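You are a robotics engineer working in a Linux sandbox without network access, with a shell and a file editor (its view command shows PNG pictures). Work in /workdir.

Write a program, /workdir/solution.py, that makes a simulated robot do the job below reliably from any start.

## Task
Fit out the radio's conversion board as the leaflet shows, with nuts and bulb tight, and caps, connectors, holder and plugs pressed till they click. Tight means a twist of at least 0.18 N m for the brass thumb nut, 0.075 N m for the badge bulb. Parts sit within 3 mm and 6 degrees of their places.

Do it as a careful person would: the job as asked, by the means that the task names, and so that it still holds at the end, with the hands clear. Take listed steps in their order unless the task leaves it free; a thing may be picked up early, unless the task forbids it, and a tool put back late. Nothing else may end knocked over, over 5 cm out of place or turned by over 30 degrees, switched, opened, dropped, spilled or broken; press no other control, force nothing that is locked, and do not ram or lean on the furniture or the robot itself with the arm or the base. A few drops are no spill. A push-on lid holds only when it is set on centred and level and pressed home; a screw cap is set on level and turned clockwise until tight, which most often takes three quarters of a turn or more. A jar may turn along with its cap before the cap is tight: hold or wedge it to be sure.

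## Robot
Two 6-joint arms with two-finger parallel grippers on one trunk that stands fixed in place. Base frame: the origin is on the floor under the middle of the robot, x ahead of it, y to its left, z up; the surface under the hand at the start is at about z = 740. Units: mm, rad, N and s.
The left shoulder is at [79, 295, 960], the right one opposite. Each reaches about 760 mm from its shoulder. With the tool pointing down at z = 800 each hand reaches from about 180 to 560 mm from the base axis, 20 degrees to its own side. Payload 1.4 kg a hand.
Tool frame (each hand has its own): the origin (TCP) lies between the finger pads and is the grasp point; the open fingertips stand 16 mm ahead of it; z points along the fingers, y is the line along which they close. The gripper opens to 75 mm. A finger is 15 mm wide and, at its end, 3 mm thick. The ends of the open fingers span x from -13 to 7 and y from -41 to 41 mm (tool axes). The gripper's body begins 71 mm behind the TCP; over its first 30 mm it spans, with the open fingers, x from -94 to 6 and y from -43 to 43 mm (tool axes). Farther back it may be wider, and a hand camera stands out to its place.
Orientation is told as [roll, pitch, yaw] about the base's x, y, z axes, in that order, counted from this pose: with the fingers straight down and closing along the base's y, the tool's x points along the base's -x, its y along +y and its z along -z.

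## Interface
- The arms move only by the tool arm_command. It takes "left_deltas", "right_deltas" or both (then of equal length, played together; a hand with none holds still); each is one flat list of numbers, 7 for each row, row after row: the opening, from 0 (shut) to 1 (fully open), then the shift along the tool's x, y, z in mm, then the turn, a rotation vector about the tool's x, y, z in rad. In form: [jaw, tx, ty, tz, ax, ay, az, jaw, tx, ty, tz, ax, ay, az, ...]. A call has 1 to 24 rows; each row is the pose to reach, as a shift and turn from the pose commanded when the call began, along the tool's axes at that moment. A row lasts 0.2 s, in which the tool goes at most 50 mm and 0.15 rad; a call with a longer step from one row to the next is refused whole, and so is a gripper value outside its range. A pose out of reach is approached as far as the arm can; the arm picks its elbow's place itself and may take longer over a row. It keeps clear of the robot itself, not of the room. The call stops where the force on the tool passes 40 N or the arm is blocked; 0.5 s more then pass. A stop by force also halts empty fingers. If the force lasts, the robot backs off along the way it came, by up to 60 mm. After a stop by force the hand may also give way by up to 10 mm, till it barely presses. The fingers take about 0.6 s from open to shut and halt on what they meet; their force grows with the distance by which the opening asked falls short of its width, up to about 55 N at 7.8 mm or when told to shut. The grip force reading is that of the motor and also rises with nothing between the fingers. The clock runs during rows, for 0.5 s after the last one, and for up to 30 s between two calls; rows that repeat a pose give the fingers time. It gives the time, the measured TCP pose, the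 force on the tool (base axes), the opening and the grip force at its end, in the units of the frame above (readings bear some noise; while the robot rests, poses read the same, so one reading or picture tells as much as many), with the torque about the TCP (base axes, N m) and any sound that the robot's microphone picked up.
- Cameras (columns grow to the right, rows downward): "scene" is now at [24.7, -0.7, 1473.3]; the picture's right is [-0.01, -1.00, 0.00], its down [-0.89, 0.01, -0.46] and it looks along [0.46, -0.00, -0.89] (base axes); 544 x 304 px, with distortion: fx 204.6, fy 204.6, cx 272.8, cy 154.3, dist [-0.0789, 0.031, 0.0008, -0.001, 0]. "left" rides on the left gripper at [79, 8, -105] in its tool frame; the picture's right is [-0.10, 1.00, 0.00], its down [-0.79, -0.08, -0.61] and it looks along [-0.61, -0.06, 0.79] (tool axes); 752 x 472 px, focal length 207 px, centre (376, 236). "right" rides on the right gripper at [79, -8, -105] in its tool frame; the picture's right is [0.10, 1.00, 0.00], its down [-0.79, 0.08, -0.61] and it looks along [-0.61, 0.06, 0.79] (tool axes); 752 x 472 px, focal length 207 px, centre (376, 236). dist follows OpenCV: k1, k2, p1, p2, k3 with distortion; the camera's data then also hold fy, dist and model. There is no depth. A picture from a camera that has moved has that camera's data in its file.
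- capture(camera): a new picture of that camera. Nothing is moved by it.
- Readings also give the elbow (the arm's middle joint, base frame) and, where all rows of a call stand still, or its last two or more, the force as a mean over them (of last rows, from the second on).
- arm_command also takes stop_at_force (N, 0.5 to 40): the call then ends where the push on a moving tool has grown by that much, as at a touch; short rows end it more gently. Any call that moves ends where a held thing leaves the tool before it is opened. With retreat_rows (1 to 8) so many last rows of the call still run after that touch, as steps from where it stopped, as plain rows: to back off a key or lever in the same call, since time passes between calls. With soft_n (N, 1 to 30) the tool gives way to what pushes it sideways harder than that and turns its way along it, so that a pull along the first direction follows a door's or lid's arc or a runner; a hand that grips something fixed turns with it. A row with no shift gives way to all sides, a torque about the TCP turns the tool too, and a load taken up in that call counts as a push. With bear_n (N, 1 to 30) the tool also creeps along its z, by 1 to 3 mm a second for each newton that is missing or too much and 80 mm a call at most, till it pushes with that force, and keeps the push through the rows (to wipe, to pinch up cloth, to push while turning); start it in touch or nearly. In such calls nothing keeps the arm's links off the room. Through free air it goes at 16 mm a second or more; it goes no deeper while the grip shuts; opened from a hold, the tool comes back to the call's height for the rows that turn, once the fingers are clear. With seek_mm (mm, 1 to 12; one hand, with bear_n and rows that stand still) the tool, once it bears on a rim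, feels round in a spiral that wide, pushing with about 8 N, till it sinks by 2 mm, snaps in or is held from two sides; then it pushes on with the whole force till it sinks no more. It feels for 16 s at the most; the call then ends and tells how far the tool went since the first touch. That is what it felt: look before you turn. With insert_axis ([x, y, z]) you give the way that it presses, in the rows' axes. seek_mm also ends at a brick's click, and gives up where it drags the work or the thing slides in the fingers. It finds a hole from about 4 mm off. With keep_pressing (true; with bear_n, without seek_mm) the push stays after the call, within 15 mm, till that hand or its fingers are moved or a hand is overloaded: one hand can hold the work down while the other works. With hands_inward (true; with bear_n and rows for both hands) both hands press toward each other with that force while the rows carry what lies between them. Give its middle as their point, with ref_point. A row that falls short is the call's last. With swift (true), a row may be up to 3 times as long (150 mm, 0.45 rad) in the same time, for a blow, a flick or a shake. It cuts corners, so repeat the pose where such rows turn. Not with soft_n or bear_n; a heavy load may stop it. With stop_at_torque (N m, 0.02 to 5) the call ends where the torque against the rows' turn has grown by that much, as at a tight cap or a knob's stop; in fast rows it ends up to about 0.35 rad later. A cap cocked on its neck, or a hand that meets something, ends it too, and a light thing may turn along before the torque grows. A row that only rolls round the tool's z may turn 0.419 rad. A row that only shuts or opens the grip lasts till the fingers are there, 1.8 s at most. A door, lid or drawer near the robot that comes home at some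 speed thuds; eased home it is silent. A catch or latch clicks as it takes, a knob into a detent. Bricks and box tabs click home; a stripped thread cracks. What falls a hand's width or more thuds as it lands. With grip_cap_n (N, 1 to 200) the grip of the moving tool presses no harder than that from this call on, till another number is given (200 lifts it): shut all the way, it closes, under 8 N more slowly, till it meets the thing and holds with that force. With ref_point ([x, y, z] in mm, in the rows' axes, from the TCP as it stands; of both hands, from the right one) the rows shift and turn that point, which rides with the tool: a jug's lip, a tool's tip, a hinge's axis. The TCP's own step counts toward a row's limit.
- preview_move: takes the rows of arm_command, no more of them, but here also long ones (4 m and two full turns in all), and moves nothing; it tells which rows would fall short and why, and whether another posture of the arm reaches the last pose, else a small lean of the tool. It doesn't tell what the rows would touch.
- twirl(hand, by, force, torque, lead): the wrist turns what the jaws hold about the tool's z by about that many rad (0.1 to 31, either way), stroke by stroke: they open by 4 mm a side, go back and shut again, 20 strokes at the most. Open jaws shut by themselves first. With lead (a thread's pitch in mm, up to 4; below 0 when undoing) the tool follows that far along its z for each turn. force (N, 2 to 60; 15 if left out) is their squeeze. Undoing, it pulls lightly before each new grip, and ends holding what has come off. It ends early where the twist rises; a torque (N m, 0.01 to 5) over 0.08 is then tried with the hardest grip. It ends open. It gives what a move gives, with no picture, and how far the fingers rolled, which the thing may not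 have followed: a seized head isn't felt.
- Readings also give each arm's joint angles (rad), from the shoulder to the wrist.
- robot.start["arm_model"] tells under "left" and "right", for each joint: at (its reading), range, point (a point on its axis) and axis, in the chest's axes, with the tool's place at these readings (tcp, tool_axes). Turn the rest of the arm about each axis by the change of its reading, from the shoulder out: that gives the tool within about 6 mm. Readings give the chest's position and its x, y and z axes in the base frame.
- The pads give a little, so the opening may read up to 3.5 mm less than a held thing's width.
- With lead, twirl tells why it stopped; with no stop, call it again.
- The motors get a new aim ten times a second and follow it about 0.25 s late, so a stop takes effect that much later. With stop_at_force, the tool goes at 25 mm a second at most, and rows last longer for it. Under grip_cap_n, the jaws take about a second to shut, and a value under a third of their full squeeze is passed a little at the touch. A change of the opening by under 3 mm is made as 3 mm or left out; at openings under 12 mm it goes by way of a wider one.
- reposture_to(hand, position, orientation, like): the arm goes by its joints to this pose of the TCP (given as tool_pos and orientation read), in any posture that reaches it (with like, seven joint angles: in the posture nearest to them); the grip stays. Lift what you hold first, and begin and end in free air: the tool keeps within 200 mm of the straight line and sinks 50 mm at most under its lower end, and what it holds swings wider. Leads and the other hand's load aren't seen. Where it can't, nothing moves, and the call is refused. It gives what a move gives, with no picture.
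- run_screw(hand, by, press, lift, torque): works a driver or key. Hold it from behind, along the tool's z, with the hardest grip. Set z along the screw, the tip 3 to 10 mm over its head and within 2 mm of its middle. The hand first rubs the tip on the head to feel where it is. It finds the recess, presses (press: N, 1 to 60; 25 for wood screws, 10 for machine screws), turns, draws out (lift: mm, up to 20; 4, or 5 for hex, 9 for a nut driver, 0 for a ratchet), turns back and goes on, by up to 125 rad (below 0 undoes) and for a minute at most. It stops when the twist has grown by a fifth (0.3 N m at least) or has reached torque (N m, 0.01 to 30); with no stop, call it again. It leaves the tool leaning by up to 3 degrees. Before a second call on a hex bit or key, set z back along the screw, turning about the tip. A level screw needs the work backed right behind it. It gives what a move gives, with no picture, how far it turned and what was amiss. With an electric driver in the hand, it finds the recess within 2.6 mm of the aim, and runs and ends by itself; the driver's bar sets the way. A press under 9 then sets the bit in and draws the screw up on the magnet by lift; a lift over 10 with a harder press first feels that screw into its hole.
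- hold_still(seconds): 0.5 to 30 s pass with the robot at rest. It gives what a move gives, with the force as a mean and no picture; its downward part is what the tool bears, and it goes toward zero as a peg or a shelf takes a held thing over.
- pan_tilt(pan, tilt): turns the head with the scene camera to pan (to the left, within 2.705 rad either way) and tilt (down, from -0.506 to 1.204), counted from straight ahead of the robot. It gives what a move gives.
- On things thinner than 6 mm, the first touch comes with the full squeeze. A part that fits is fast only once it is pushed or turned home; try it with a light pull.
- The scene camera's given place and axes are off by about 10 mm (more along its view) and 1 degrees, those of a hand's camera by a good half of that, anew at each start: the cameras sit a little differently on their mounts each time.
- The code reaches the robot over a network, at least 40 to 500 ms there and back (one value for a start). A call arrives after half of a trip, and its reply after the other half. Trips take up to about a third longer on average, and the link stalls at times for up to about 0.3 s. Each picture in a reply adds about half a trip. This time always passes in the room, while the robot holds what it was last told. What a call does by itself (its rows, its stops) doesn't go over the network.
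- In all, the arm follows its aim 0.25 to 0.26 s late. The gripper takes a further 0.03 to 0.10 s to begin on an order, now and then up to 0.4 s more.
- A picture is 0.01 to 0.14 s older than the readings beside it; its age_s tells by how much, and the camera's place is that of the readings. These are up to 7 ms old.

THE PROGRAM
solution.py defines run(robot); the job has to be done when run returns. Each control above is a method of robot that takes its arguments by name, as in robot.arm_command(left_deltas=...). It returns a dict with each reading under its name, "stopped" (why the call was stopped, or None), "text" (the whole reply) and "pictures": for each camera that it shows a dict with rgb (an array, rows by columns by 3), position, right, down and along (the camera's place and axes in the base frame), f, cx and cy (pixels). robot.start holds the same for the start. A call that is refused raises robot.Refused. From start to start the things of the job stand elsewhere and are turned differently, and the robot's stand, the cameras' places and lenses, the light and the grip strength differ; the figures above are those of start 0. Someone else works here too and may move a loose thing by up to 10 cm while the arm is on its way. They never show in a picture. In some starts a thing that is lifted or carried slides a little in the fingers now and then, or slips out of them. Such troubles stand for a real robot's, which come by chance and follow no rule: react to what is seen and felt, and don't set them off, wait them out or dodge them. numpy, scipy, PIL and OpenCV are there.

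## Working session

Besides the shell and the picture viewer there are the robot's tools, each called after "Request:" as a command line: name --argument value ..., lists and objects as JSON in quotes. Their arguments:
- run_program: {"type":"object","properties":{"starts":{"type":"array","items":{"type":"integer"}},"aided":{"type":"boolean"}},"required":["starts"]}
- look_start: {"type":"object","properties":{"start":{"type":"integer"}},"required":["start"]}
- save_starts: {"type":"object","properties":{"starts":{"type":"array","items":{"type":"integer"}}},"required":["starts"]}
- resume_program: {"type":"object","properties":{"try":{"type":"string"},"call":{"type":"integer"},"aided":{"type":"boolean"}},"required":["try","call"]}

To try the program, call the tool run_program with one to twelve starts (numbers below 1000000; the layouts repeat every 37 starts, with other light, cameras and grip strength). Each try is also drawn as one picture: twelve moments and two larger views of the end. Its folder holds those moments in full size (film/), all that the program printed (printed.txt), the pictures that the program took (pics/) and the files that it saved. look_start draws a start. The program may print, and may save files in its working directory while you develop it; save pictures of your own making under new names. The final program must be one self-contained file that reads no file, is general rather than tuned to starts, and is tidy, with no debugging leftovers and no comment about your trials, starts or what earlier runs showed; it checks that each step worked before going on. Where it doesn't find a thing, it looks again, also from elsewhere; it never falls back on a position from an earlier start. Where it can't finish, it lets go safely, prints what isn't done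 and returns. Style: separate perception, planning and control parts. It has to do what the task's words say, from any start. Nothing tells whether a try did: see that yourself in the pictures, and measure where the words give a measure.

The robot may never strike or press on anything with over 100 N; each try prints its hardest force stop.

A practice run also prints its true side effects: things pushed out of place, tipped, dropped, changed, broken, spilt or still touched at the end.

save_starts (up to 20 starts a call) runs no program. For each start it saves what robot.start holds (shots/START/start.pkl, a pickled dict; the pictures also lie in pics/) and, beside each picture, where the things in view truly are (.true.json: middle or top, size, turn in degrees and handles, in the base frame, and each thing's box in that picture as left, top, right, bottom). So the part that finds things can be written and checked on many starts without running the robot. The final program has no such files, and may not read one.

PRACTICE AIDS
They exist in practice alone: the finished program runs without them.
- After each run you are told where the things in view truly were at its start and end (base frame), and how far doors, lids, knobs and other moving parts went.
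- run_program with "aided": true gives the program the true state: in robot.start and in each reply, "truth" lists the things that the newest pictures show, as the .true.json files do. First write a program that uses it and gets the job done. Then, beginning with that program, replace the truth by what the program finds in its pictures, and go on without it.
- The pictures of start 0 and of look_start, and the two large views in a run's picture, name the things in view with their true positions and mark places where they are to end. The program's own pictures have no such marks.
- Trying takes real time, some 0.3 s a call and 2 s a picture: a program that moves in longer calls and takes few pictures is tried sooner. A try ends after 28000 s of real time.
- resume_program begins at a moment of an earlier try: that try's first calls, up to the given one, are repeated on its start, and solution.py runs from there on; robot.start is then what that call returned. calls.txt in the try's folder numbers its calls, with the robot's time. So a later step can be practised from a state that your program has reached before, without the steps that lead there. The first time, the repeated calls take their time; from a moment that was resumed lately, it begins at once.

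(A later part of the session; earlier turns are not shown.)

```bash
cd /workdir && cat src/f_planning.py
```

```text
# ======================================================================================
# Planning
# ======================================================================================

class Trouble(Exception):
    """A step did not go as planned; it may be tried again."""


YAWS, TILTS = np.arange(24) * 15 * DEG, np.arange(-60, 71, 5) * DEG
PICK_PLAY, RELEASE_PLAY, STROKE_PLAY = 14.0, 7.0, 10.0  # how much wider than the part the fingers open
STROKE_STEP = 7.5 * DEG
BEST_TILT = -8 * DEG    # the camera sees little of a place when it is tilted down toward the bench


@dataclass
class Grasps:
    """All ways to hold a kind: the tool's pose in the part's frame, width and cost."""
    tool: np.ndarray
    width: np.ndarray
    cost: np.ndarray


@cache
def distance_to(kind):
    """A function that looks up how far points in a kind's frame are from it."""
    step, low = max(kind.radius / 60, 0.8), kind.low - 15
    last = np.ceil((kind.high + 15 - low) / step).astype(int)
    grid = low + step * np.moveaxis(np.indices(last + 1), 0, -1)
    field = reduce(np.minimum, (s.distance(grid) for s in kind.solids if s.bulky))

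    def distance(points):
        cells = np.moveaxis((points - low) / step, -1, 0)
        inside = np.array([c.clip(0, n) for c, n in zip(cells, last)])
        return ndimage.map_coordinates(field, inside, order=1) + step * norm(cells - inside, axis=0)

    return distance


def room_round(kind, tools, balls):
    """For each tool pose in a part's frame, how far its balls stay from the part."""
    return (distance_to(kind)(apply(tools, balls[:, :3])) - balls[:, 3]).min(-1)


@cache
def grasps_of(kind):
    found = []
    for grip in kind.grips:
        balls = gripper_balls(grip.width + RELEASE_PLAY)
        for depth in np.arange(grip.depth, 14.1, 2)[:3]:
            for yaw in (np.array([0, 180]) + 90 * (grip.axis == "x")) * DEG:
                R = tool_axes(yaw, np.arange(-180, 180, 5) * DEG)
                tools = pose(R, grip.point - depth * R[:, :, 2])
                cost = 0.04 * (depth - grip.depth) + 0.005 * abs(grip.point[0])
                found += [(tool, grip.width, cost) for tool in tools[room_round(kind, tools, balls) > 1]]
    return Grasps(*map(np.array, zip(*found)))


def in_line(kind, M, tool, gap):
    """The pose into which the fingers have turned a part that lay at M, going by their gap."""
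    for grip in kind.grips:
        axis, closing = M[:3, "xy".index(grip.axis)], tool[:3, 1]
        if abs(grip.width - gap) < 4 and abs(axis[2]) < 0.5:
            turn = Rotation.align_vectors(closing * np.sign(axis @ closing), axis)[0].as_rotvec()
            return twist(np.r_[0, 0, 0, turn], apply(tool, (0, 0, 10))) @ M
    return M


def spins(kind, M):
    """The poses in which a thing is the same as at M."""
    turns = kind.turns or (len(YAWS) if abs(M[2, 2]) > 0.7 else 1)
    return M @ pose(rot("z", np.arange(turns) * 2 * np.pi / turns))


def leans_of(kind):
    """Poses, from its place, in which a part may be let go there: level or leaning on an edge."""
    angles = np.arange(-kind.lean, kind.lean + 0.01, 5 * DEG)
    edges = np.outer(-np.sign(angles.round(3)), (0, kind.high[1] - 3, 0))
    R = rot("x", angles)
    return pose(R, edges * (1 - 0.45 * abs(angles))[:, None] - (R @ edges[..., None])[..., 0])


def aligned(kind, M, like):
    """Of the poses in which a thing is the same as at M, the one next to `like`."""
    R = M[:3, :3].T @ like[:3, :3]
    spin = np.arctan2(R[1, 0] - R[0, 1], R[0, 0] + R[1, 1])
    if kind.turns:
        spin = np.round(spin * kind.turns / (2 * np.pi)) * 2 * np.pi / kind.turns
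    return M @ pose(rot("z", spin))


def tilt_of(R):
    return np.arctan2(-R[..., 2, 0], -R[..., 2, 2])


def lowest(tools, balls):
    return (tools[..., 2, :3] @ balls[:, :3].T - balls[:, 3]).min(-1) + tools[..., 2, 3]


def line(A, B, step=12.0):
    """Poses on the straight way from A to B, without A."""
    move = untwist(B @ inv(A), A[:3, 3])
    n = int(max(norm(move[:3]), 200 * norm(move[3:])) / step) + 1
    return np.array([twist(move * (i + 1) / n, A[:3, 3]) @ A for i in range(n)])


@dataclass
class Leg:
    """One pick and place; `start` and `end` are poses of the part."""
    arm: Arm
    start: np.ndarray
    grasp: np.ndarray           # the tool's pose in the part's frame
    gap: float                  # of the open fingers
    width: float = None         # of the part between them; None if that will show only then
    end: np.ndarray = None
    lean: np.ndarray = None     # if the end is the part's place: its pose there when it is let go
    trailing: bool = False      # whether the part's cord lay stretched out behind it


class RimSearch:
    """Where an opening lies from where it was seen, given the spots at which it was missed."""
    SPOTS = np.mgrid[-6:6.1:0.5, -6:6.1:0.5].reshape(2, -1).T

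    def __init__(self, capture, doubt):
        self.capture, self.aim = capture, np.zeros(2)
        self.odds = (1 + (self.SPOTS @ inv(1.5 * doubt + 0.8 * np.eye(2)) * self.SPOTS).sum(1) / 6) ** -4

    def _catches(self, at):
        return np.exp(-(norm(self.SPOTS - at, axis=-1) / self.capture) ** 3)

    def missed(self, at):
        self.odds *= 1 - 0.85 * self._catches(at)
        self.aim = self.SPOTS[(self._catches(self.SPOTS[:, None]) @ self.odds).argmax()]


class Planner:
    """Finds grasps, regrasps, viewpoints and paths in a scene."""
    FAR = 20.0                      # clearances are not told apart beyond this
    HOISTED = (0.15, 1.35, 1.4)     # shoulder, elbow and wrist with the hand raised high

    def __init__(self, scene):
        self.scene, self.arms = scene, list(scene.arms.values())
        self.dice, self.setbacks = np.random.default_rng(0), []     # tool poses at which a step failed
        self.reserved = []      # kinds that count as standing on the board

    def blur(self, shape):
        """Noise for costs, so that a way which has failed is not taken again and again."""
        return 0.15 * len(self.setbacks) * self.dice.random(shape)

    # ---- what the arms can do

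    def clearance(self, tools, balls, but=()):
        """For each tool pose, how far the balls that it carries stay from all things."""
        x, y, z = centres = (tools[:, :3, :3] @ balls[:, :3].T + tools[:, :3, 3:]).swapaxes(0, 1).astype("f4")
        body = np.minimum(np.maximum(x - TRUNK_FRONT, z - TRUNK_TOP),
                          np.hypot(x - shoulder(1)[0], abs(y) - shoulder(1)[1]) - SHOULDER_RADIUS)
        room = np.minimum(0.6 * (body - balls[:, 3]).min(1), self.FAR)
        top = np.where(x > self.scene.leaflet.pose[0, 3] - 80, LEAFLET.high[2], 105)
        which, ball = np.nonzero(z - balls[:, 3] < TABLE + top + self.FAR)
        points, radii = centres[:, which, ball], balls[ball, 3].astype("f4")
        obstacles = [(t.kind, t.pose) for t in self.scene.things if t not in but and not t.held]
        for kind, M in obstacles + [(kind, self.scene.board.pose) for kind in self.reserved]:
            corners, close = apply(M, kind.corners), np.arange(len(radii))
            for k in (1, 0, 2):
                beyond = abs(points[k, close] - (corners[:, k].min() + corners[:, k].max()) / 2)
                close = close[beyond - radii[close] < np.ptp(corners[:, k]) / 2 + self.FAR]
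            local = apply(inv(M), points[:, close].T)
            np.minimum.at(room, which[close], distance_to(kind)(local) - radii[close])
        return room

    def costs(self, tools, gap, lift=0.0, but=(), margin=1.5, floor=TABLE + 1.0, spare=0.03):
        """How awkward each tool pose is for either arm; infinite where it cannot be taken."""
        balls = gripper_balls(gap)
        room = np.array([np.minimum(arm.reach(tools)[1], arm.reach(shifted(tools, lift * UP))[1])
                         for arm in self.arms])
        usable = (room.max(0) > spare) & (lowest(tools, balls) > floor)
        free = np.zeros(len(tools))
        free[usable] = self.clearance(tools[usable], balls, but)
        cost = 0.6 * np.exp(-np.maximum(free - margin, 0) / 2.5)
        cost = cost + 0.4 * np.exp(-np.maximum(room, -0.1) / 0.1) + 1.5 * np.exp(-np.maximum(room, 0) / 0.035)
        for M in self.setbacks:
            cost += np.exp(-(((tools - M)[:, :3] / (0.7, 0.7, 0.7, 60)) ** 2).sum((1, 2)))
        return np.where((room > spare) & usable & (free > margin), cost, np.inf)

    def can_take(self, arm, tool, width, thing):
        """Whether the arm reaches a pose with the thing, and its fingers have room there."""
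        balls = gripper_balls(width)
        return (arm.reach(tool)[1] > -0.05 and lowest(tool, balls) > TABLE - 8
                and self.clearance(tool[None], balls, [thing])[0] > -3)

    def hemmed_in(self, thing, fittings):
        """Whether a part can hardly be taken, or will be harder to take with the fittings in place."""
        grasps, loose = grasps_of(thing.kind), [t for t in self.scene.parts if t.loose]
        tools = (spins(thing.kind, squared(thing))[:, None] @ grasps.tool).reshape(-1, 4, 4)
        tools = tools[(abs(tools[:, 2, 1]) < 0.1) & (abs(tilt_of(tools)) < 61 * DEG)]
        costs = []
        for self.reserved in (fittings, self.reserved):
            cost = self.costs(tools, grasps.width.min() + PICK_PLAY, 30, loose, 5) + 0.5 * tilt_of(tools) ** 2
            costs.append(cost.min(initial=np.inf))
        return not costs[0] < costs[1] + 0.3

    # ---- getting a part from where it lies to its place

    def _holds(self, thing, tools, extra, play, lift, tilt_cost):
        """Of tool poses by choice and grasp: for each arm and grasp the least cost and its choice."""
        grasps = grasps_of(thing.kind)
        cost = np.full((2,) + tools.shape[:2], np.inf)
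        level = (abs(tools[..., 2, 1]) < 0.36) & (abs(tilt_of(tools)) < TILTS[-1])
        for width in set(grasps.width):
            some = level & (grasps.width == width)
            cost[:, some] = np.maximum(*[self.costs(tools[some], width + p, lift, [thing]) for p in (0, play)])
        steep = np.maximum(abs(tilt_of(tools)) - 35 * DEG, 0) / (15 * DEG)
        cost += tilt_cost * (((tilt_of(tools) - BEST_TILT) / (45 * DEG)) ** 2 + 2 * steep ** 2) + extra
        return cost.min(1), cost.argmin(1)

    def _room_on_mat(self, thing):
        """For each cell of the mat, how far it is from anything but the thing."""
        scene = self.scene
        bare = scene.mat | scene.footprint(thing.kind, thing.pose, 10) & thing.loose
        for other in scene.things:
            if other is not thing:
                bare &= ~scene.footprint(other.kind, other.pose, 3)
        bare &= abs(scene.CELLS[..., 1] - scene.board.pose[1, 3]) < 440
        bare &= (scene.CELLS[..., 0] > TRUNK_FRONT + 50) | (abs(scene.CELLS[..., 1]) > 200)
        if thing.kind is PLUG:
            root, outward = scene.cord_root
            cords = scene.CELLS - root[:2]
            bare &= (norm(cords, axis=-1) < CORD_LENGTH) & (cords @ outward[:2] > 0)
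        elif thing.kind in (BAR, NUT, LEVER, HOLDER, BULB):
            bare &= ~scene.footprint(CORD_ARCH, scene.board.pose, 30)
        return ndimage.distance_transform_edt(np.pad(bare, 1))[1:-1, 1:-1] * scene.CELL

    def _room_at(self, room, xy):
        cells = (xy - self.scene.CELLS[0, 0]) / self.scene.CELL
        return ndimage.map_coordinates(room, np.moveaxis(cells, -1, 0), order=1)

    def _free_spots(self, thing, axes):
        """Spots on the bare mat, and by spot, axes and yaw the cost of laying the thing there."""
        scene, kind, room = self.scene, thing.kind, self._room_on_mat(thing)
        near = np.min([norm(scene.CELLS - shoulder(arm.side)[:2], axis=-1) for arm in self.arms], axis=0) < 660
        spots, left = [], room * near
        while left.max() > min((kind.high - kind.low)[:2]) / 2 + 14:
            spots.append(scene.CELLS[np.unravel_index(left.argmax(), left.shape)])
            left[norm(scene.CELLS - spots[-1], axis=-1) < 45] = 0
        spots = np.reshape(spots, (-1, 2))
        poses = kind.resting(rot("z", YAWS) @ axes[:, None], (0, 0))
        gaps = self._room_at(room, spots[:, None, None, None] + apply(poses, kind.hull)[..., :2]).min(-1)
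        return spots, np.where(gaps > 9, np.exp(-gaps / 8), np.inf) + self._cord_cost(kind, spots, poses)

    def _cord_cost(self, kind, spots, poses):
        """By spot and pose: the supply should not come down on its plug, which trails behind
        it, and the plug should hold the cord stretched out, clear of the bar and the nuts."""
        scene = self.scene
        if kind is SUPPLY:
            trail = scene.last_seen(PLUG)[:2, 3] - spots[:, None, None] - apply(poses, CORD_ROOT)[..., :2]
            return 1.5 * np.maximum((unit(trail) * poses[..., :2, 0]).sum(-1) + 0.1, 0)
        if kind is not PLUG:
            return 0.0
        root = scene.cord_root[0][:2]
        cords = root + np.linspace(0, 1, 15)[:, None, None] * (spots - root)
        cost = np.maximum(170 - norm(spots - root, axis=1), 0) / 200 * bool(scene.loose(NUT))
        for part in scene.loose(BAR) + scene.loose(NUT):
            cost += np.exp(-np.maximum(norm(cords - part.middle[:2], axis=-1).min(0) - part.kind.radius, 0) / 25)
        return cost[:, None, None] + 0.15 * (1 + (unit(spots - root)[:, None, None] * poses[..., :2, 2]).sum(-1))

    def has_room_for(self, thing):
        return np.isfinite(self._free_spots(thing, thing.pose[None, :3, :3])[1]).any()

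    @staticmethod
    def _layings(kind):
        """Axes in which a part may be let go on the mat, with the rest that it then takes."""
        rests = [R for R in kind.rests if R is kind.rests[0] or R is UPRIGHT]
        layings = [(R, k, 0.0) for k, R in enumerate(rests)]
        layings += [(R @ rot(grip.axis, share * kind.self_righting), k, 0.5 * share ** 2)
                    for k, R in enumerate(rests) for grip in kind.grips for share in (-1, -0.6, 0.6, 1)
                    if kind.self_righting and abs(R[2, "xy".index(grip.axis)]) < 0.5]
        return len(rests), *map(np.array, zip(*layings))

    def _stopovers(self, thing, axes):
        """Spots, and the cost of holding the part there by arm, spot, laying, yaw and grasp."""
        kind, grasps = thing.kind, grasps_of(thing.kind)
        spots, crowding = self._free_spots(thing, axes)
        tools = kind.resting(axes, (0, 0))[:, None] @ grasps.tool
        gap = grasps.width.max() + PICK_PLAY
        usable = ((abs(tools[..., 2, 1]) < 0.01) & (abs(tilt_of(tools)) < 61 * DEG)
                  & (lowest(tools, gripper_balls(gap)) > TABLE + 1))
        height = np.median(tools[usable][:, 2, 3])
        grid = pose(tool_axes(YAWS[:, None], TILTS), np.c_[spots, np.full(len(spots), height)][:, None, None])
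        table = self.costs(grid.reshape(-1, 4, 4), gap, 30, [thing], min(3 + kind.radius / 4, 10), TABLE - 6, 0.08)
        table = table.reshape((2,) + grid.shape[:3]).astype("f4") + 0.1 * TILTS.astype("f4") ** 2
        yaw = np.round(np.arctan2(-tools[..., 0, 1], tools[..., 1, 1]) / YAWS[1]).astype(int)
        tilt = abs(tilt_of(tools)[..., None] - TILTS).argmin(-1)
        cost = table[:, :, (yaw[:, None] + np.arange(len(YAWS))[:, None]) % len(YAWS), tilt[:, None]]
        return spots, cost + (np.where(usable, 0, np.inf)[:, None] + crowding[..., None]).astype("f4")

    def next_leg(self, thing, goal):
        """The first leg of the cheapest way to the goal, over regrasps on the mat if need be."""
        kind, grasps = thing.kind, grasps_of(thing.kind)
        starts, goals, leans = spins(kind, squared(thing)), spins(kind, goal), leans_of(kind)
        goals, leans = np.repeat(goals, len(leans), 0), np.tile(leans, (len(goals), 1, 1))
        pick, start = self._holds(thing, starts[:, None] @ grasps.tool, 0, PICK_PLAY, 30, 0.1)
        put, end = self._holds(thing, (goals @ leans)[:, None] @ grasps.tool, 3 * abs(leans[:, 2, 1:2]), RELEASE_PLAY,
                               kind.entry + kind.approach, kind.tilt_cost)
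        if np.isinf(put.min()):
            raise Trouble(f"the place of the {kind.name} is out of reach")
        own = 1 + grasps.cost + self.blur(pick.shape)
        onward = put
        if np.isfinite(pick.min()) and (pick + own + put).min() > put.min() + 2.2:
            rests, axes, settles, risk = self._layings(kind)
            spots, stop = self._stopovers(thing, axes)
            for _ in range(3):
                value = (stop[:, :, :rests] + (own + onward).astype("f4")[:, None, None, None]).min((0, 4))
                if not kind.turns:
                    upright = axes[:rests, 2, 2] > 0.9
                    value[:, upright] = value[:, upright].min(-1, keepdims=True)
                via = stop + (value[:, settles] + risk[:, None]).astype("f4")[..., None]
                onward = np.minimum(put, via.min((1, 2, 3), initial=np.inf))
        total = pick + own + onward
        a, g = np.unravel_index(total.argmin(), total.shape)
        if np.isinf(total[a, g]):
            return self.haul(thing)
        width = grasps.width[g]
        leg = Leg(self.arms[a], starts[start[a, g]], grasps.tool[g], width + PICK_PLAY, width, goals[end[a, g]])
        if put[a, g] <= onward[a, g]:
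            leg.lean = leans[end[a, g]]
        else:
            spot, laying, yaw = np.unravel_index(via[a, ..., g].argmin(), via.shape[1:4])
            leg.end = kind.resting(rot("z", YAWS[yaw]) @ axes[laying], spots[spot])
        return leg

    def haul(self, thing):
        """A leg that pinches a part at any angle at all, only to bring it within easy reach."""
        level = tool_axes(np.arange(0, 360, 5)[:, None] * DEG, np.r_[-40:34:10, 34:60:2] * DEG).reshape(-1, 3, 3)
        best = np.inf, None
        for lean in np.r_[0, 8, 16, 22:45:4] * DEG:
            if best[0] > 4 * np.sin(lean) ** 2 + 1.2:
                axes = (level @ rot("x", np.unique([-lean, lean]))[:, None]).reshape(-1, 3, 3)
                best = min(best, self._pinch(thing, axes), key=lambda pair: pair[0])
        if best[1] is None:
            raise Trouble(f"the {thing.kind.name} is out of reach")
        return best[1]

    def _pinch(self, thing, R):
        """The cost and the leg of the best pinch with the tool's axes among R."""
        kind, start, width = thing.kind, squared(thing), min(grip.width for grip in thing.kind.grips)
        ideal = np.array([pose(R, apply(start, grip.point) - grip.depth * R[:, :, 2]) for grip in kind.grips])
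        shallow, short = -(13 - kind.grips[0].depth) * R[:, :, 2], -np.clip(kind.radius / 4, 3.5, 12) * R[:, :, 2] * (1, 1, 0)
        tools = np.array([shifted(ideal, by) for by in (0, shallow, shallow + short)])
        some = np.max([arm.reach(tools)[1] for arm in self.arms], axis=0) > -0.03
        some[some] = room_round(kind, inv(start) @ tools[some], gripper_balls(FULL_GAP)[::12]) > 1
        tools, ideal = tools[some], np.broadcast_to(ideal, tools.shape)[some]
        best = np.inf, None
        for gap in np.linspace(width + PICK_PLAY, FULL_GAP, 5):
            balls = gripper_balls(gap)
            lift = TABLE + np.maximum(1.2 - 3 * abs(tools[:, 2, 1]) - lowest(tools, gripper_balls(width)),
                                      -5 - lowest(tools, balls))
            lifted = shifted(tools, np.outer(np.clip(lift, 0, 5), UP))
            room = room_round(kind, inv(start) @ lifted, balls)
            bite = distance_to(kind)(apply(inv(start) @ lifted, PAD_POINTS)).min(1)
            good = (room > 1) & (lift < 5.2) & (bite < 0.65 * distance_to(kind)(np.array([kind.grips[0].point])))
            fits = lifted[good]
            cost = (self.costs(fits, gap, 25, [thing], -2, TABLE - 5.5, -0.03) + 2 * np.exp(-room[good] / 3) + gap / 100
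                    + 0.3 * tilt_of(fits) ** 2 + 4 * fits[:, 2, 1] ** 2 + self.blur((2, len(fits)))
                    + 0.03 * norm(fits - ideal[good], axis=(1, 2)) + 0.3 * np.maximum(bite[good] + 5, 0)
                    + bool(kind.turns) * kind.radius / 15 * (1 - abs(fits[:, :3, 1] @ start[:3, :3]).max(1)))
            if cost.min(initial=np.inf) < best[0]:
                a, k = np.unravel_index(cost.argmin(), cost.shape)
                best = cost.min(), Leg(self.arms[a], start, inv(start) @ fits[k], gap)
        return best

    def drag(self, thing):
        """An arm, and the poses between which the back of a shut finger draws a far part nearer;
        None where there is no room for that."""
        R = tool_axes(np.arange(-60, 61, 5)[:, None] * DEG, np.arange(50, 66, 2.5) * DEG).reshape(-1, 3, 3)
        R = (R @ rot("z", np.array([[-90], [90]]) * DEG)).reshape(-1, 3, 3)
        outward, corners = unit(R[:, :, 2] * (1, 1, 0)), apply(thing.pose, thing.kind.corners) - thing.middle
        height, shares = corners[:, 2].max() - 5, np.linspace(0.2, 1, 6)[:, None]
        beyond = (corners[corners[:, 2] > height] @ outward.T).max(0) + 9
        tips = thing.middle + height * UP + (shares * beyond)[..., None] * outward
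        firsts = pose(R, tips - R @ (0.5, 0, FINGER[0, 0]))
        for way in (45, 30, 18):
            ends = [M.reshape(-1, 4, 4) for M in (firsts, shifted(firsts, -way * outward))]
            cost = np.maximum(*[self.costs(tools, 0, 25, [thing], 0.8, TABLE + 2, -0.01) for tools in ends])
            cost += (-2 * R[:, 2, 2] - 3 * shares).ravel() + self.blur(cost.shape)
            a, k = np.unravel_index(cost.argmin(), cost.shape)
            if np.isfinite(cost[a, k]):
                return self.arms[a], ends[0][k], ends[1][k]
        return None

    def resting_place(self, thing, leg):
        """Where a held part can be laid as it lay, within easy reach; at worst where it came from."""
        start, arm = leg.start, leg.arm
        spots, crowding = self._free_spots(thing, start[None, :3, :3])
        ends = thing.kind.resting(rot("z", YAWS) @ start[:3, :3], spots[:, None]).reshape(-1, 4, 4)
        cost = self.costs(ends @ leg.grasp, leg.width + PICK_PLAY, 30, [thing], 3, TABLE - 6)[self.arms.index(arm)]
        cost += np.maximum(norm(ends[:, :2, 3] - shoulder(arm.side)[:2], axis=1) - 430, 0) / 150
        cost -= 0.5 * (thing.kind is SUPPLY) * ends[:, :3, 0] @ self.scene.board.pose[:3, 0]
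        cost -= 1.5 * (thing.kind is PLUG) * ends[:, :3, 2] @ start[:3, 2]     # or the cord winds round a finger
        cost += 2 * crowding.ravel() + norm(ends[:, :3, 3] - start[:3, 3], axis=1) / 1000 + self.blur(cost.shape)
        return start if np.isinf(cost.min(initial=np.inf)) else ends[cost.argmin()]

    # ---- working on a part that is in its place

    def stroke(self, thing, seat):
        """An arm, the tool's poses in the seat's frame for one clockwise stroke, and the width."""
        grasps = grasps_of(thing.kind)
        tilts = tilt_of(grasps.tool)
        some = np.flatnonzero((abs(tilts) < 61 * DEG) & (grasps.tool[:, 1, 1] > 0.9))
        tools = pose(rot("z", -np.arange(0, 2 * np.pi - 0.01, STROKE_STEP)))[:, None] @ grasps.tool[some]
        width = grasps.width[0]
        cost = np.maximum(*[self.costs(seat @ tools.reshape(-1, 4, 4), width + play, 12, [thing])
                            for play in (0, STROKE_PLAY)]).reshape((2,) + tools.shape[:2])
        own = grasps.cost[some] + 0.5 * tilts[some] ** 2 + self.blur((2, 1, len(some)))
        best = np.inf, None
        for steps in (18, 15, 12, 9, 7, 5, 3, 2):
            total = sum(np.roll(cost, -k, 1) for k in range(steps + 1)) / (steps + 1) + own + 8 / steps
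            a, first, g = np.unravel_index(total.argmin(), total.shape)
            if total[a, first, g] < best[0]:
                best = total[a, first, g], (self.arms[a], np.roll(tools[:, g], -first, 0)[:steps + 1], width)
        if best[1] is None:
            raise Trouble(f"no way to turn the {thing.kind.name}")
        return best[1]

    def poke(self, thing, seat):
        """An arm, the tool's pose in the seat's frame with its shut fingers on top of the part,
        and the point of the tool that touches."""
        R = tool_axes(YAWS[:, None], TILTS).reshape(-1, 3, 3)
        tips = np.array([(FINGER_FRONT, 0, FINGER[0, 0]), (FINGER[0, 1], 0, FINGER[0, 0])])
        points = np.exp(-(R[:, 2] @ tips.T)) @ tips / np.exp(-(R[:, 2] @ tips.T)).sum(1, keepdims=True)
        tools = pose(R, thing.kind.high[2] * UP - (R @ points[..., None])[..., 0])
        cost = self.costs(seat @ tools, 0, 30, [thing]) + tilt_of(R) ** 2 + self.blur((2, len(R)))
        a, k = np.unravel_index(cost.argmin(), cost.shape)
        if np.isinf(cost[a, k]):
            raise Trouble(f"no way to press on the {thing.kind.name}")
        return self.arms[a], tools[k], points[k]

    # ---- looking and travelling

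    def viewpoint(self, point, distance, arm=None, sight=-UP):
        """An arm and a tool pose from which its camera sees the point along about `sight`."""
        rays = unit(np.array([(x, 0, 1) for x in (-0.3, -0.1, 0.05)]))
        R = tool_axes(YAWS[:, None], np.arange(-20, 51, 10) * DEG).reshape(-1, 1, 3, 3)
        reaches = np.array([1, 1.15, 1.35, 1.7, 2.2])[:, None, None]
        looks = (R @ rays[..., None])[..., 0] + 0 * reaches[..., None]
        tools = pose(R, point - looks * distance * reaches[..., None] - R @ CAMERA_AT).reshape(-1, 4, 4)
        cost = self.costs(tools, FULL_GAP, margin=12, floor=TABLE + 25)
        cost += (1.5 * np.log(reaches) + 1.5 * (1 - looks @ sight) + 0.15 * (rays[:, 0] + 0.3)).ravel()
        cost += self.blur(cost.shape)
        for row, other in zip(cost, self.arms):
            row += 0.06 * norm(other.reach(tools)[0] - other.q, axis=1) + (np.inf if arm not in (None, other) else 0)
        sights = apply(tools, CAMERA_AT) - point
        bodies = [t.body for t in self.scene.things if norm(t.middle - point) > 5]
        cost += 2.0 * (cast(point + 6 * UP, unit(sights), bodies)[0] < norm(sights, axis=1))
        a, k = np.unravel_index(cost.argmin(), cost.shape)
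        if np.isinf(cost[a, k]):
            raise Trouble("there is no viewpoint")
        return self.arms[a], tools[k]

    @staticmethod
    def raised(arm, M, balls, level):
        """M lifted till all balls are over the level, and drawn into reach if need be."""
        return arm.within_reach(shifted(M, max(level - lowest(M, balls), 0) * UP))

    def path(self, arm, target, balls):
        """Readings that lead the tool up, across over everything, and down to the target."""
        here = arm.pose
        for level in TABLE + np.array([45, 75, 110, 150, 200, 260]):
            tops = [self.raised(arm, M, balls, level) for M in (here, target)]
            if arm.reach(np.array(tops))[1].min() < 0:
                continue
            q0, q1 = (arm.joints_for(top) for top in tops)
            across = np.linspace(q0, q1, int(abs(q1 - q0).max() / 0.03) + 2)[1:]
            tools = np.array([arm.pose_at(q) for q in across])
            ends = self.clearance(np.array([here, target]), balls).min()
            if (lowest(tools, balls).min() > TABLE + 40
                    and self.clearance(tools, balls).min() > (14 if level < TABLE + 150 else min(ends, 8) - 1)):
                up, down = line(here, tops[0]), line(tops[1], target)
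                return [*map(arm.joints_for, up), *across, *map(arm.joints_for, down)]
        raise Trouble("no free path")

    def lead_in(self, arm, target, balls, supply, trailing):
        """Readings that take the supply to a spot from which its cord will trail behind it to
        the target, or None where it will anyway. Across the board the cord has to hang free."""
        here, there = supply.pose, target @ supply.local
        outward = -unit(there[:3, 0] * (1, 1, 0))
        crossing = (there[:3, 3] - here[:3, 3]) @ outward > 40 and self.scene.on_board((here + there)[:3, 3] / 2)
        straight = trailing and here[:3, 0] @ there[:3, 0] > 0.65 and not self.setbacks
        if not crossing and (straight or not self.scene.on_board(there[:3, 3])):
            return None
        heights = (250, 215, 180, 145) if crossing else (65, 80, 100)
        angles, ranks = (a.ravel() for a in np.meshgrid(np.arange(-90, 91, 15) * DEG, range(len(heights))))
        root, ways = apply(there, CORD_ROOT), rot("z", angles) @ outward
        tools = shifted(target, 160 * ways - 35 * outward + np.outer(TABLE + np.take(heights, ranks) - root[2], UP))
        cords = root + np.array([110, 140, 170])[:, None, None] * ways
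        cost = np.exp(-self._room_at(self._room_on_mat(supply), cords[..., :2]) / 15).sum(0) * crossing
        cost += 0.3 * angles ** 2 + 0.35 * ranks + 2 * self.blur(cost.shape)
        cost += 9 * (arm.reach(tools)[1] < 0.01) + 9 * (self.clearance(tools, balls) < 12)
        if cost.min() > 8:
            return None
        if not crossing:
            return self.path(arm, tools[cost.argmin()], balls)
        up = [*map(arm.joints_for, line(arm.pose, self.raised(arm, arm.pose, balls, TABLE + 110)))]
        down = arm.joints_for(tools[cost.argmin()])
        return [*up, *(np.r_[q[0], self.HOISTED, q[4:]] for q in (up[-1], down)), down]


def is_far(thing):
    """Whether a part lies beyond where fingers can close on it safely."""
    return stretch_to(thing.middle) > 686


def squared(thing):
    """The pose of a thing with its small errors of lean taken out."""
    M = settled(thing.kind, thing.pose)
    return shifted(M, thing.middle - apply(M, thing.kind.middle))
```

```bash
cd /workdir/dev && cat cz.py | head -40; ls ../runs/039_start151/st | tr '\n' ' ' | grep -o -E '(98[0-9]|99[0-9]|10[01][0-9])[^ ]*' | tr '\n' ' '; python cz.py 039_start151 987 989 993 1002 1008 1010
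```

```text
"""cz.py RUN n,n,.. [x0 y0 x1 y1] : plain crops"""
from sv import *
r=sys.argv[1]; ps=[]
for a in sys.argv[2:]:
    n,*b=a.split(','); s,im,v=load(r,n); x0,y0,w=map(int,b) if b else (140,0,470)
    c=cv2.resize(gam(im,.6)[y0:y0+w,x0:x0+w],(420,420),interpolation=cv2.INTER_CUBIC); cv2.putText(c,n,(4,16),0,.55,(255,255,255),1); ps.append(c)
cv2.imwrite('/workdir/v/a.png',grid(ps,3))
1000.jpg 1000.pkl 1002.jpg 1002.pkl 1005.jpg 1005.pkl 1008.jpg 1008.pkl 1010.jpg 1010.pkl 1015.jpg 1015.pkl 1017.jpg 1017.pkl 980.jpg 980.pkl 985.jpg 985.pkl 990.jpg 990.pkl 993.jpg 993.pkl 987.jpg 987.pkl 989.jpg 989.pkl 993.jpg 993.pkl 996.jpg 996.pkl 998.jpg 998.pkl 
```

View /workdir/dev/v/a.png

```text
The path /workdir/dev/v/a.png does not exist. Please provide a valid path.
```

View /workdir/v/a.png

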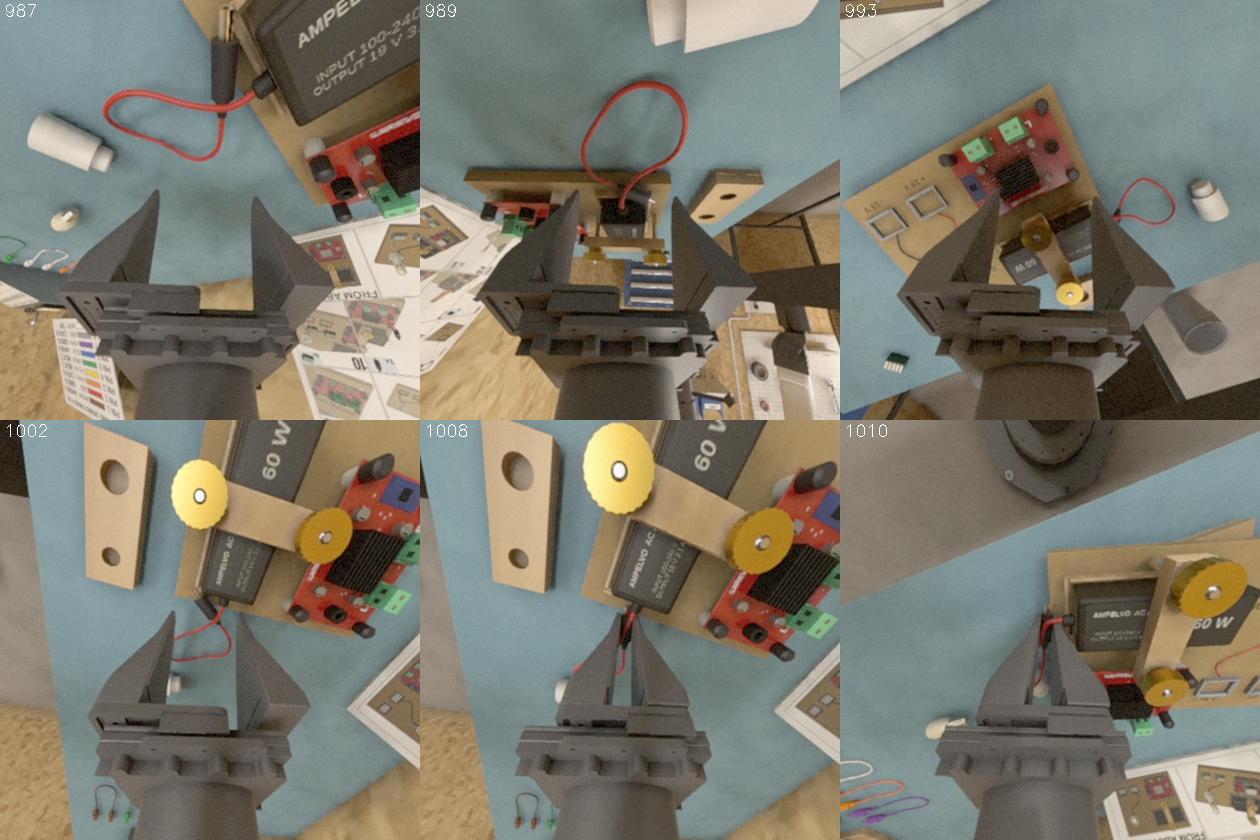

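```bash
cd /workdir && cat src/e_scene.py; cat runs/039_start151/sum.txt | sed -n 18,32p | cut -c1-200
```

```text
class Scene:
    """Everything that is known about the bench, kept up to date from the hand cameras."""
    CELL = 5.0
    CELLS = np.stack(np.meshgrid(np.arange(130, 850, CELL), np.arange(-720, 720, CELL), indexing="ij"), -1)
    AT_REST = np.array([20, 20, 0.2, 0.6 * DEG, 0.6 * DEG, 20 * DEG])

    def __init__(self, start):
        self.belief = Belief()
        self.arms = {name: Arm(self.belief, name, start) for name in ("left", "right")}
        self.board, self.leaflet = Thing(self.belief, BOARD), Thing(self.belief, LEAFLET)
        self.parts, self.board_missed = [], False
        self.mat = np.zeros(self.CELLS.shape[:2], bool)

    @property
    def things(self):
        return [t for t in (self.board, self.leaflet, *self.parts) if t.known]

    def last_seen(self, kind):
        """The pose in which the only thing of its kind was last seen; at worst the board's."""
        return max([self.board] + [t for t in self.parts if t.kind is kind],
                   key=lambda t: (t.kind is kind, t.known)).pose

    @property
    def cord_root(self):
        """Where the cord leaves the power supply, and the direction in which it does."""
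        supply = self.last_seen(SUPPLY)
        return apply(supply, CORD_ROOT), -supply[:3, 0]

    def loose(self, kind):
        return [t for t in self.parts if t.kind is kind and t.loose]

    def tally(self, kind):
        return sum(t.kind is kind for t in self.things)

    def missing(self):
        return [kind for kind in LOOSE_KINDS if self.tally(kind) < kind.count]

    def surplus(self):
        """Loose things of a kind of which too many are known, the least well seen first."""
        for thing in sorted(self.parts, key=lambda t: -t.grain):
            if thing.loose and self.tally(thing.kind) > thing.kind.count:
                yield thing

    def spare(self, kind):
        """A thing of that kind that stands for nothing yet."""
        thing = next((t for t in self.parts if t.kind is kind and not t.known), None)
        if thing is None:
            thing = Thing(self.belief, kind)
            self.parts.append(thing)
        return thing

    def overview(self, picture):
        """Places board and leaflet roughly from the head camera; tells whether both were seen."""
        view = View(picture, camera_pose(picture))
        (board_score, board), (leaflet_score, leaflet) = find_board(view), find_leaflet(view)
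        if board_score > 0.5 and leaflet_score > 0.35:
            self.board.put(self._as_before(board), [15, 15, 0.05, 1e-4, 1e-4, 2.5 * DEG])
            self.leaflet.put(leaflet, [7, 12, 0.05, 1e-4, 1e-4, 2 * DEG], self.board)
            self.leaflet.hand_to(None)
        return board_score > 0.5 and leaflet_score > 0.35

    def _as_before(self, M):
        """Of the two ways round of the board's outline, the one in which the board was known."""
        turned = self.board.known and M[:3, 0] @ self.board.pose[:3, 0] < 0
        return M @ pose(rot("z", np.pi * turned))

    def view_from(self, arm, picture):
        view = View(picture, arm.pose @ arm.mount)
        view.arm = arm
        return view

    def bodies_around(self, view, but=()):
        """The grippers and all things in the picture, bar some."""
        bodies = [b for arm in self.arms.values() if arm not in but
                  for b in gripper_bodies(arm.pose, arm.gap)]
        return bodies + [t.body for t in self.things if t not in but and self.in_view(view, t)]

    @staticmethod
    def in_view(view, thing):
        middle = thing.middle
        return view.shows(view.project(middle), -thing.kind.radius / view.pixel_size(middle))

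    def footprint(self, kind, M, margin):
        """The cells of the mat under a thing at M and within a margin round it."""
        local = apply(inv(M), np.dstack([self.CELLS, np.full(self.mat.shape, apply(M, kind.middle)[2])]))
        return np.maximum(kind.low - local, local - kind.high).max(-1) < margin

    def on_board(self, point):
        return bool((abs(apply(inv(self.board.pose), point)) < BOARD.high)[:2].all())

    def floor_under(self, point):
        return TABLE + BOARD_TOP * self.on_board(point)

    # ---- following what is known

    def measure(self, view, thing, slack=np.zeros(6), axes=np.eye(3), reach=16):
        """Fits a thing that may have moved by `slack` to the picture. Gives the fit and a
        function that adopts it, or None where too little of the thing shows."""
        if not self.in_view(view, thing):
            return None, None
        middle, noise, both = thing.middle, picture_noise(view, thing), np.kron(np.eye(2), axes)
        A = adjoint(pose(p=-middle)) @ (thing.jacobian() - view.arm.jacobian(camera=True))
        spread = self.belief.spread(A) + noise + both @ np.diag(np.square(slack)) @ both.T
        family = [thing] + [t for t in self.things if t.rides_on(thing)]
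        others = self.bodies_around(view, family + [view.arm] * (thing.kind is OPEN_FINGERS))
        doubt = search_reach(view, middle, thing.kind.radius, spread)
        move = rough_move(view, thing.pose, spread) if thing is self.board and doubt > 1.5 * reach else np.zeros(6)
        reach = min(doubt, reach)
        fit = fit_model(view, [t.body for t in family], others, middle, spread, reach, move, 0.8)
        if fit and fit.share < 0.72 and reach < 10 and thing.kind in (BOARD, AMP) and not thing.held:
            wide = fit_model(view, [t.body for t in family], others, middle, 9 * spread, 10, move, 0.8)
            fit = wide if wide and wide.share > fit.share + 0.03 else fit

        def adopt():
            thing.loosen(slack, axes)
            self.belief.update(A, fit.H, fit.g, noise)
            view.camera = view.arm.pose @ view.arm.mount
            return True

        return (fit, adopt) if fit and fit.count >= min(0.5 * thing.kind.radius + 6, 100) else (None, None)

    def track(self, view, thing, slack=0.0, share=0.5, surprise=50, level=True, **search):
        """True if the thing is about where it was believed, False if not, None if unseen."""
        slacks = np.repeat([slack, min(slack / thing.kind.radius, 15 * DEG)], 3)
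        fit, adopt = self.measure(view, thing, slacks * ((1, 1, 0, 0, 0, 1) if level else 1), **search)
        return fit and bool(fit.share > share and fit.surprise < surprise) and adopt()

    def track_propped(self, view, thing):
        """Follows a part that may rest on something, tilted."""
        return self.track(view, thing, 2 + thing.kind.radius / 20, 0.62, 10, level=False)

    def track_board(self, view):
        """Follows the board, and searches the whole picture where it is not found."""
        found = self.track(view, self.board, 0.15, 0.45, 20)
        if found is not None:
            found = bool(found or self.track(view, self.board, 2.5, 0.48) or self.track(view, self.board, 40, 0.6)
                         or self.track(view, self.board, 0.15, 0.3, 6))
            self.board_missed = not found
        return found

    def track_around(self, view, but):
        """Gets the camera's bearings from the board and the other things near by."""
        self.track_board(view)
        for thing in self.parts:
            if thing.loose and thing is not but and view.pixel_size(thing.middle) < 0.06 * thing.kind.radius + 0.4:
                self.track(view, thing, 0.3, 0.6, 16)

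    def track_held(self, view, thing):
        """Follows a part in the fingers, which may be as it was, have slid down or have turned too."""
        closing = view.arm.pose[:3, 1]
        level = unit(np.cross(closing, UP))
        axes, best, adopt, points = np.c_[level, closing, np.cross(level, closing)], 0.45, None, 0
        noise = 1 / thing.kind.radius   # of a share, as small parts have few edge points
        for aside, down, turn, handicap in ((0, 0, 0, 0), (0.6, 5, 0.7, 0.04 + noise), (1.5, 6, 6, 0.08 + 2.4 * noise)):
            fit, then = self.measure(view, thing, [aside, 0, down, 0, turn * DEG, 0], axes)
            if fit and fit.count > 0.7 * points:
                merit = fit.share - handicap - 0.1 * np.log(max(fit.surprise / 6, 1))
                points = max(points, fit.count)
                if merit > best:
                    best, adopt = merit, then
            if best > 0.68:
                break
        return adopt and adopt()

    def track_fingers(self, view):
        """The wide open fingers tell how the camera sits on its gripper."""
        fingers = self.spare(OPEN_FINGERS)
        fingers.put(view.arm.pose, np.full(6, 1e-4), view.arm)
        found = self.track(view, fingers, share=0.55)
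        fingers.known = False
        return found

    # ---- finding what is not

    def survey(self, view, grain=1.9):
        """Follows, forgets and finds the loose things that show in pixels finer than `grain`."""
        self.track_board(view)
        self.track(view, self.leaflet, share=0.4)
        doubted = []
        for thing in sorted(self.parts, key=lambda t: -t.kind.radius):
            if thing.loose and view.pixel_size(thing.middle) < grain:
                tracked, pixel = self.track(view, thing, 0.5), view.pixel_size(thing.middle)
                colours = self._colours_at(view, thing)
                if colours is not None and (not tracked or pixel < 0.8 * thing.grain):
                    doubted.append((thing, tracked or colours > 0.4 and pixel > 0.9 * thing.grain))
        for thing, _ in doubted:
            thing.known = False
        strange = unlike_mat(view.log)
        found = self._search(view, strange, grain)
        for thing, plausible in doubted:
            twin = next((f for f in found if overlap(f[:2], (thing.kind, thing.pose))), None)
            if twin is None:
                thing.known = bool(plausible)
            elif twin[0] is thing.kind and (view.pixel_size(thing.middle) < 1.1 * thing.grain or not plausible):
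                self._settle(view, thing, twin[1])
                found = [f for f in found if f is not twin]
            elif plausible and view.pixel_size(thing.middle) > thing.grain:
                thing.known = True
                found = [f for f in found if f is not twin]
        for kind, M in found:
            self._settle(view, self.spare(kind), M)
        self._chart_mat(view, strange)

    def _settle(self, view, thing, M):
        thing.put(M, self.AT_REST)
        thing.grain, thing.inspected = view.pixel_size(thing.middle), False
        thing.known = bool(self.track(view, thing, reach=5) or self.track_propped(view, thing))

    def shows_at(self, view, thing):
        """Whether both edges and colours tell that the thing is where it is supposed to be."""
        return (self._colours_at(view, thing) or 0) > 0.6 and self.track(view, thing, share=0.55)

    def cord_by(self, view, thing):
        """Whether the cord lies on a part, or where the fingers would catch it with the part."""
        areas = [block((0, 0), size, 0, thing.kind.high[2], CORD) for size in thing.kind.cord_free]
        zone = silhouette(view, [(areas, thing.pose)], 0)
        zone &= ~silhouette(view, [t.body for t in self.things if t.kind in (AMP, LEAFLET)], 4)
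        return (mismatch(view.log[zone], CORD) < 0.4).sum() * view.pixel_size(thing.middle) ** 2 > 25

    def _colours_at(self, view, thing):
        """The share of the thing's place that shows its colours; None unless in plain sight."""
        own = silhouette(view, [thing.body], 0)
        sight = norm(thing.middle - view.eye)
        nearer = [b for b in self.bodies_around(view, [thing, self.board, self.leaflet])
                  if norm(b[1][:3, 3] - view.eye) < sight + 20]
        seen = own & ~silhouette(view, nearer, 2)
        if seen.sum() < max(0.75 * own.sum(), 25) or not view.shows(view.project(thing.middle), 15):
            return None
        return np.mean(np.min([mismatch(view.log[seen], c) for c in thing.kind.palette], axis=0) < 0.8)

    def _search(self, view, strange, grain):
        """Kinds and poses that explain the patches of colour which no known thing covers."""
        found, wanted = [], self.missing()
        known = [(t.kind, t.pose) for t in self.parts if t.loose]
        bodies = self.bodies_around(view)
        slab = silhouette(view, [(BOARD.solids[:1], self.board.pose)], 2)
        fittings = [(BOARD.solids[1:], M) if solids is BOARD.solids else (solids, M) for solids, M in bodies]
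        hidden = silhouette(view, fittings, 2) | blind_spot(view)
        strange = np.where(slab, np.minimum(strange, mismatch(view.log, MDF)), strange)
        for palette in dict.fromkeys(kind.palette for kind in LOOSE_KINDS):
            unlike = np.min([mismatch(view.log, colour) for colour in palette], axis=0)
            for tolerance in (0.9, 0.25):
                for blob in blobs((unlike < tolerance) & (unlike < strange) & ~hidden):
                    spot = view.on_level(blob.mean(0), TABLE + 10)
                    floor = self.floor_under(view.on_level(blob.mean(0), TABLE + BOARD_TOP + 6))
                    kinds = [k for k in LOOSE_KINDS if k.palette == palette and (floor == TABLE or k in wanted)]
                    plain = view.pixel_size(spot) < grain and self._on_bench(spot) and view.shows(blob, 2).all()
                    match = plain and recognise(view, kinds, blob, hidden, floor, bodies)
                    if match and not any(overlap(match, other) for other in found + known):
                        found.append(match)
                        bodies.append((match[0].solids, match[1]))
                        hidden = hidden | silhouette(view, bodies[-1:], 2)
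        return found

    def _on_bench(self, spot):
        x, y = spot[:2] - self.board.pose[:2, 3]
        return -290 < x < 250 and -545 < y < 480 and stretch_to(spot) < 745

    def _chart_mat(self, view, strange):
        points = np.dstack([self.CELLS, np.full(self.mat.shape, TABLE)])
        uv = view.project(points)
        seen = view.shows(uv) & (norm(points - view.eye, axis=-1) < 2 * (view.eye[2] - TABLE))
        u, v = uv[seen].astype(int).T
        bare = cv2.dilate(strange, np.ones((3, 3), "u1"))[v, u] < 0.95
        hidden = silhouette(view, self.bodies_around(view), 4) | blind_spot(view)
        self.mat[seen] = np.where(hidden[v, u], self.mat[seen], bare)


def recognise(view, kinds, blob, hidden, floor, others):
    """Tries the ways in which the kinds could make this blob; gives the best kind and pose."""
    tried, matches = [], []

    def attempt(kind, M, share):
        if any(k is kind and angle_between(kind, M, N) < 35 * DEG for k, N in tried):
            return
        tried.append((kind, M))
        middle, slack = apply(M, kind.middle), 2.5 + 0.06 * kind.radius
        spread = np.diag(np.square([slack, slack, 1, 1 * DEG, 1 * DEG, 12 * DEG]))
        fit = fit_model(view, [(kind.solids, M)], others, middle, spread,
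                        min(search_reach(view, middle, kind.radius, spread), 12))
        if fit and fit.count >= 14 and fit.share > share:
            matches.append((kind, twist(fit.move, middle) @ M, fit.share))

    def best():
        points = np.vstack([apply(M, kind.corners) for kind, M, _ in matches])
        return min(matches, key=lambda m: np.log(shading_error(view, (m[0].solids, m[1]), others, points)) - 0.8 * m[2])

    guesses = [(score, kind, M) for kind in kinds for score, M in guess_poses(view, kind, blob, hidden, floor)]
    guesses.sort(key=lambda guess: -guess[0])
    for score, kind, M in guesses:
        if score > max(0.45, guesses[0][0] - 0.17) and len(tried) < 8:
            attempt(kind, M, 0.48)
    if not matches:
        return None
    kind, M, _ = favourite = best()
    tried, matches = [(kind, M)], [favourite]
    outline = np.vstack([solid.corners for solid in kind.solids if solid.sharp])
    pivot = apply(M, (outline.min(0) + outline.max(0)) / 2)
    for turn in (np.pi, np.pi / 2, -np.pi / 2)[:3 if kind.radius < 16 else 1]:
        attempt(kind, twist(np.r_[0, 0, 0, turn * UP], pivot) @ M, 0.36)
    M = best()[1]
    rest = settled(kind, M, floor)
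    seen, middle = apply(M, kind.middle), apply(rest, kind.middle)
    return kind, shifted(rest, view.on_level(view.project(seen), middle[2]) - middle)


def overlap(a, b):
    """Whether two things, each a kind and a pose, lie in the same place."""
    def inside(kind, M, other, N):
        point = apply(inv(N) @ M, kind.middle)
        return ((point > other.low - 3) & (point < other.high + 3)).all()
    return inside(*a, *b) or inside(*b, *a)


def angle_between(kind, M, N):
    """The least turn that makes a thing at M look as it would at N."""
    R = M[:3, :3].T @ N[:3, :3]
    if not kind.turns:
        return np.arccos(np.clip(R[2, 2], -1, 1))
    same = rot("z", np.arange(kind.turns) * 2 * np.pi / kind.turns)
    return Rotation.from_matrix(R @ same).magnitude().min()


def settled(kind, M, floor=TABLE):
    """The resting pose next to M."""
    up = M[2, :3]
    rest = max((*kind.rests, UPRIGHT, UPSIDE_DOWN), key=lambda R: R[2, 2] * up[2] + norm(R[2, :2]) * norm(up[:2]))
    if not kind.turns and abs(rest[2, 2]) < 0.7:
        R = rot("z", np.arctan2(M[1, 2], M[0, 2])) @ rest
    else:
        k = abs(up).argmax()
        R = Rotation.align_vectors(UP, M[:3, k] * np.sign(up[k]))[0].as_matrix() @ M[:3, :3]
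    return kind.resting(R, apply(M, kind.middle)[:2], floor)


fit 11 power supply 635 [638: the power supply is not where it was] s H l ^
clear_cord 11 power supply 698
fit 12 clamp bar 700
fit 13 thumb nut 726
run_down 13 thumb nut 751 4.50
fit 14 thumb nut 817
tighten 14 thumb nut 841 6.27
tighten 13 thumb nut 937 6.12
tighten 14 thumb nut 971 6.31
fit 15 plug 985 H [989: the plug is not where it was] s H l r r r r r r r r r r r r r [1090: no plug is to be found] r r r [1152: no plug is to be found] r r [1211: no plug is to be found] r r r r [12
FAILED 15
fit 16 lever connector 1451 [1462: the board is not where it was] l [1495: the board is not where it was] l [1529: the board is not where it was] l [1562: the board is not where it was] l [1595: the b
FAILED 16
fit 17 lever connector 1722 [1733: the board is not where it was] l [1768: the board is not where it was] l [1803: the board is not where it was] l [1839: the board is not where it was] l [1873: the b
FAILED 17
```

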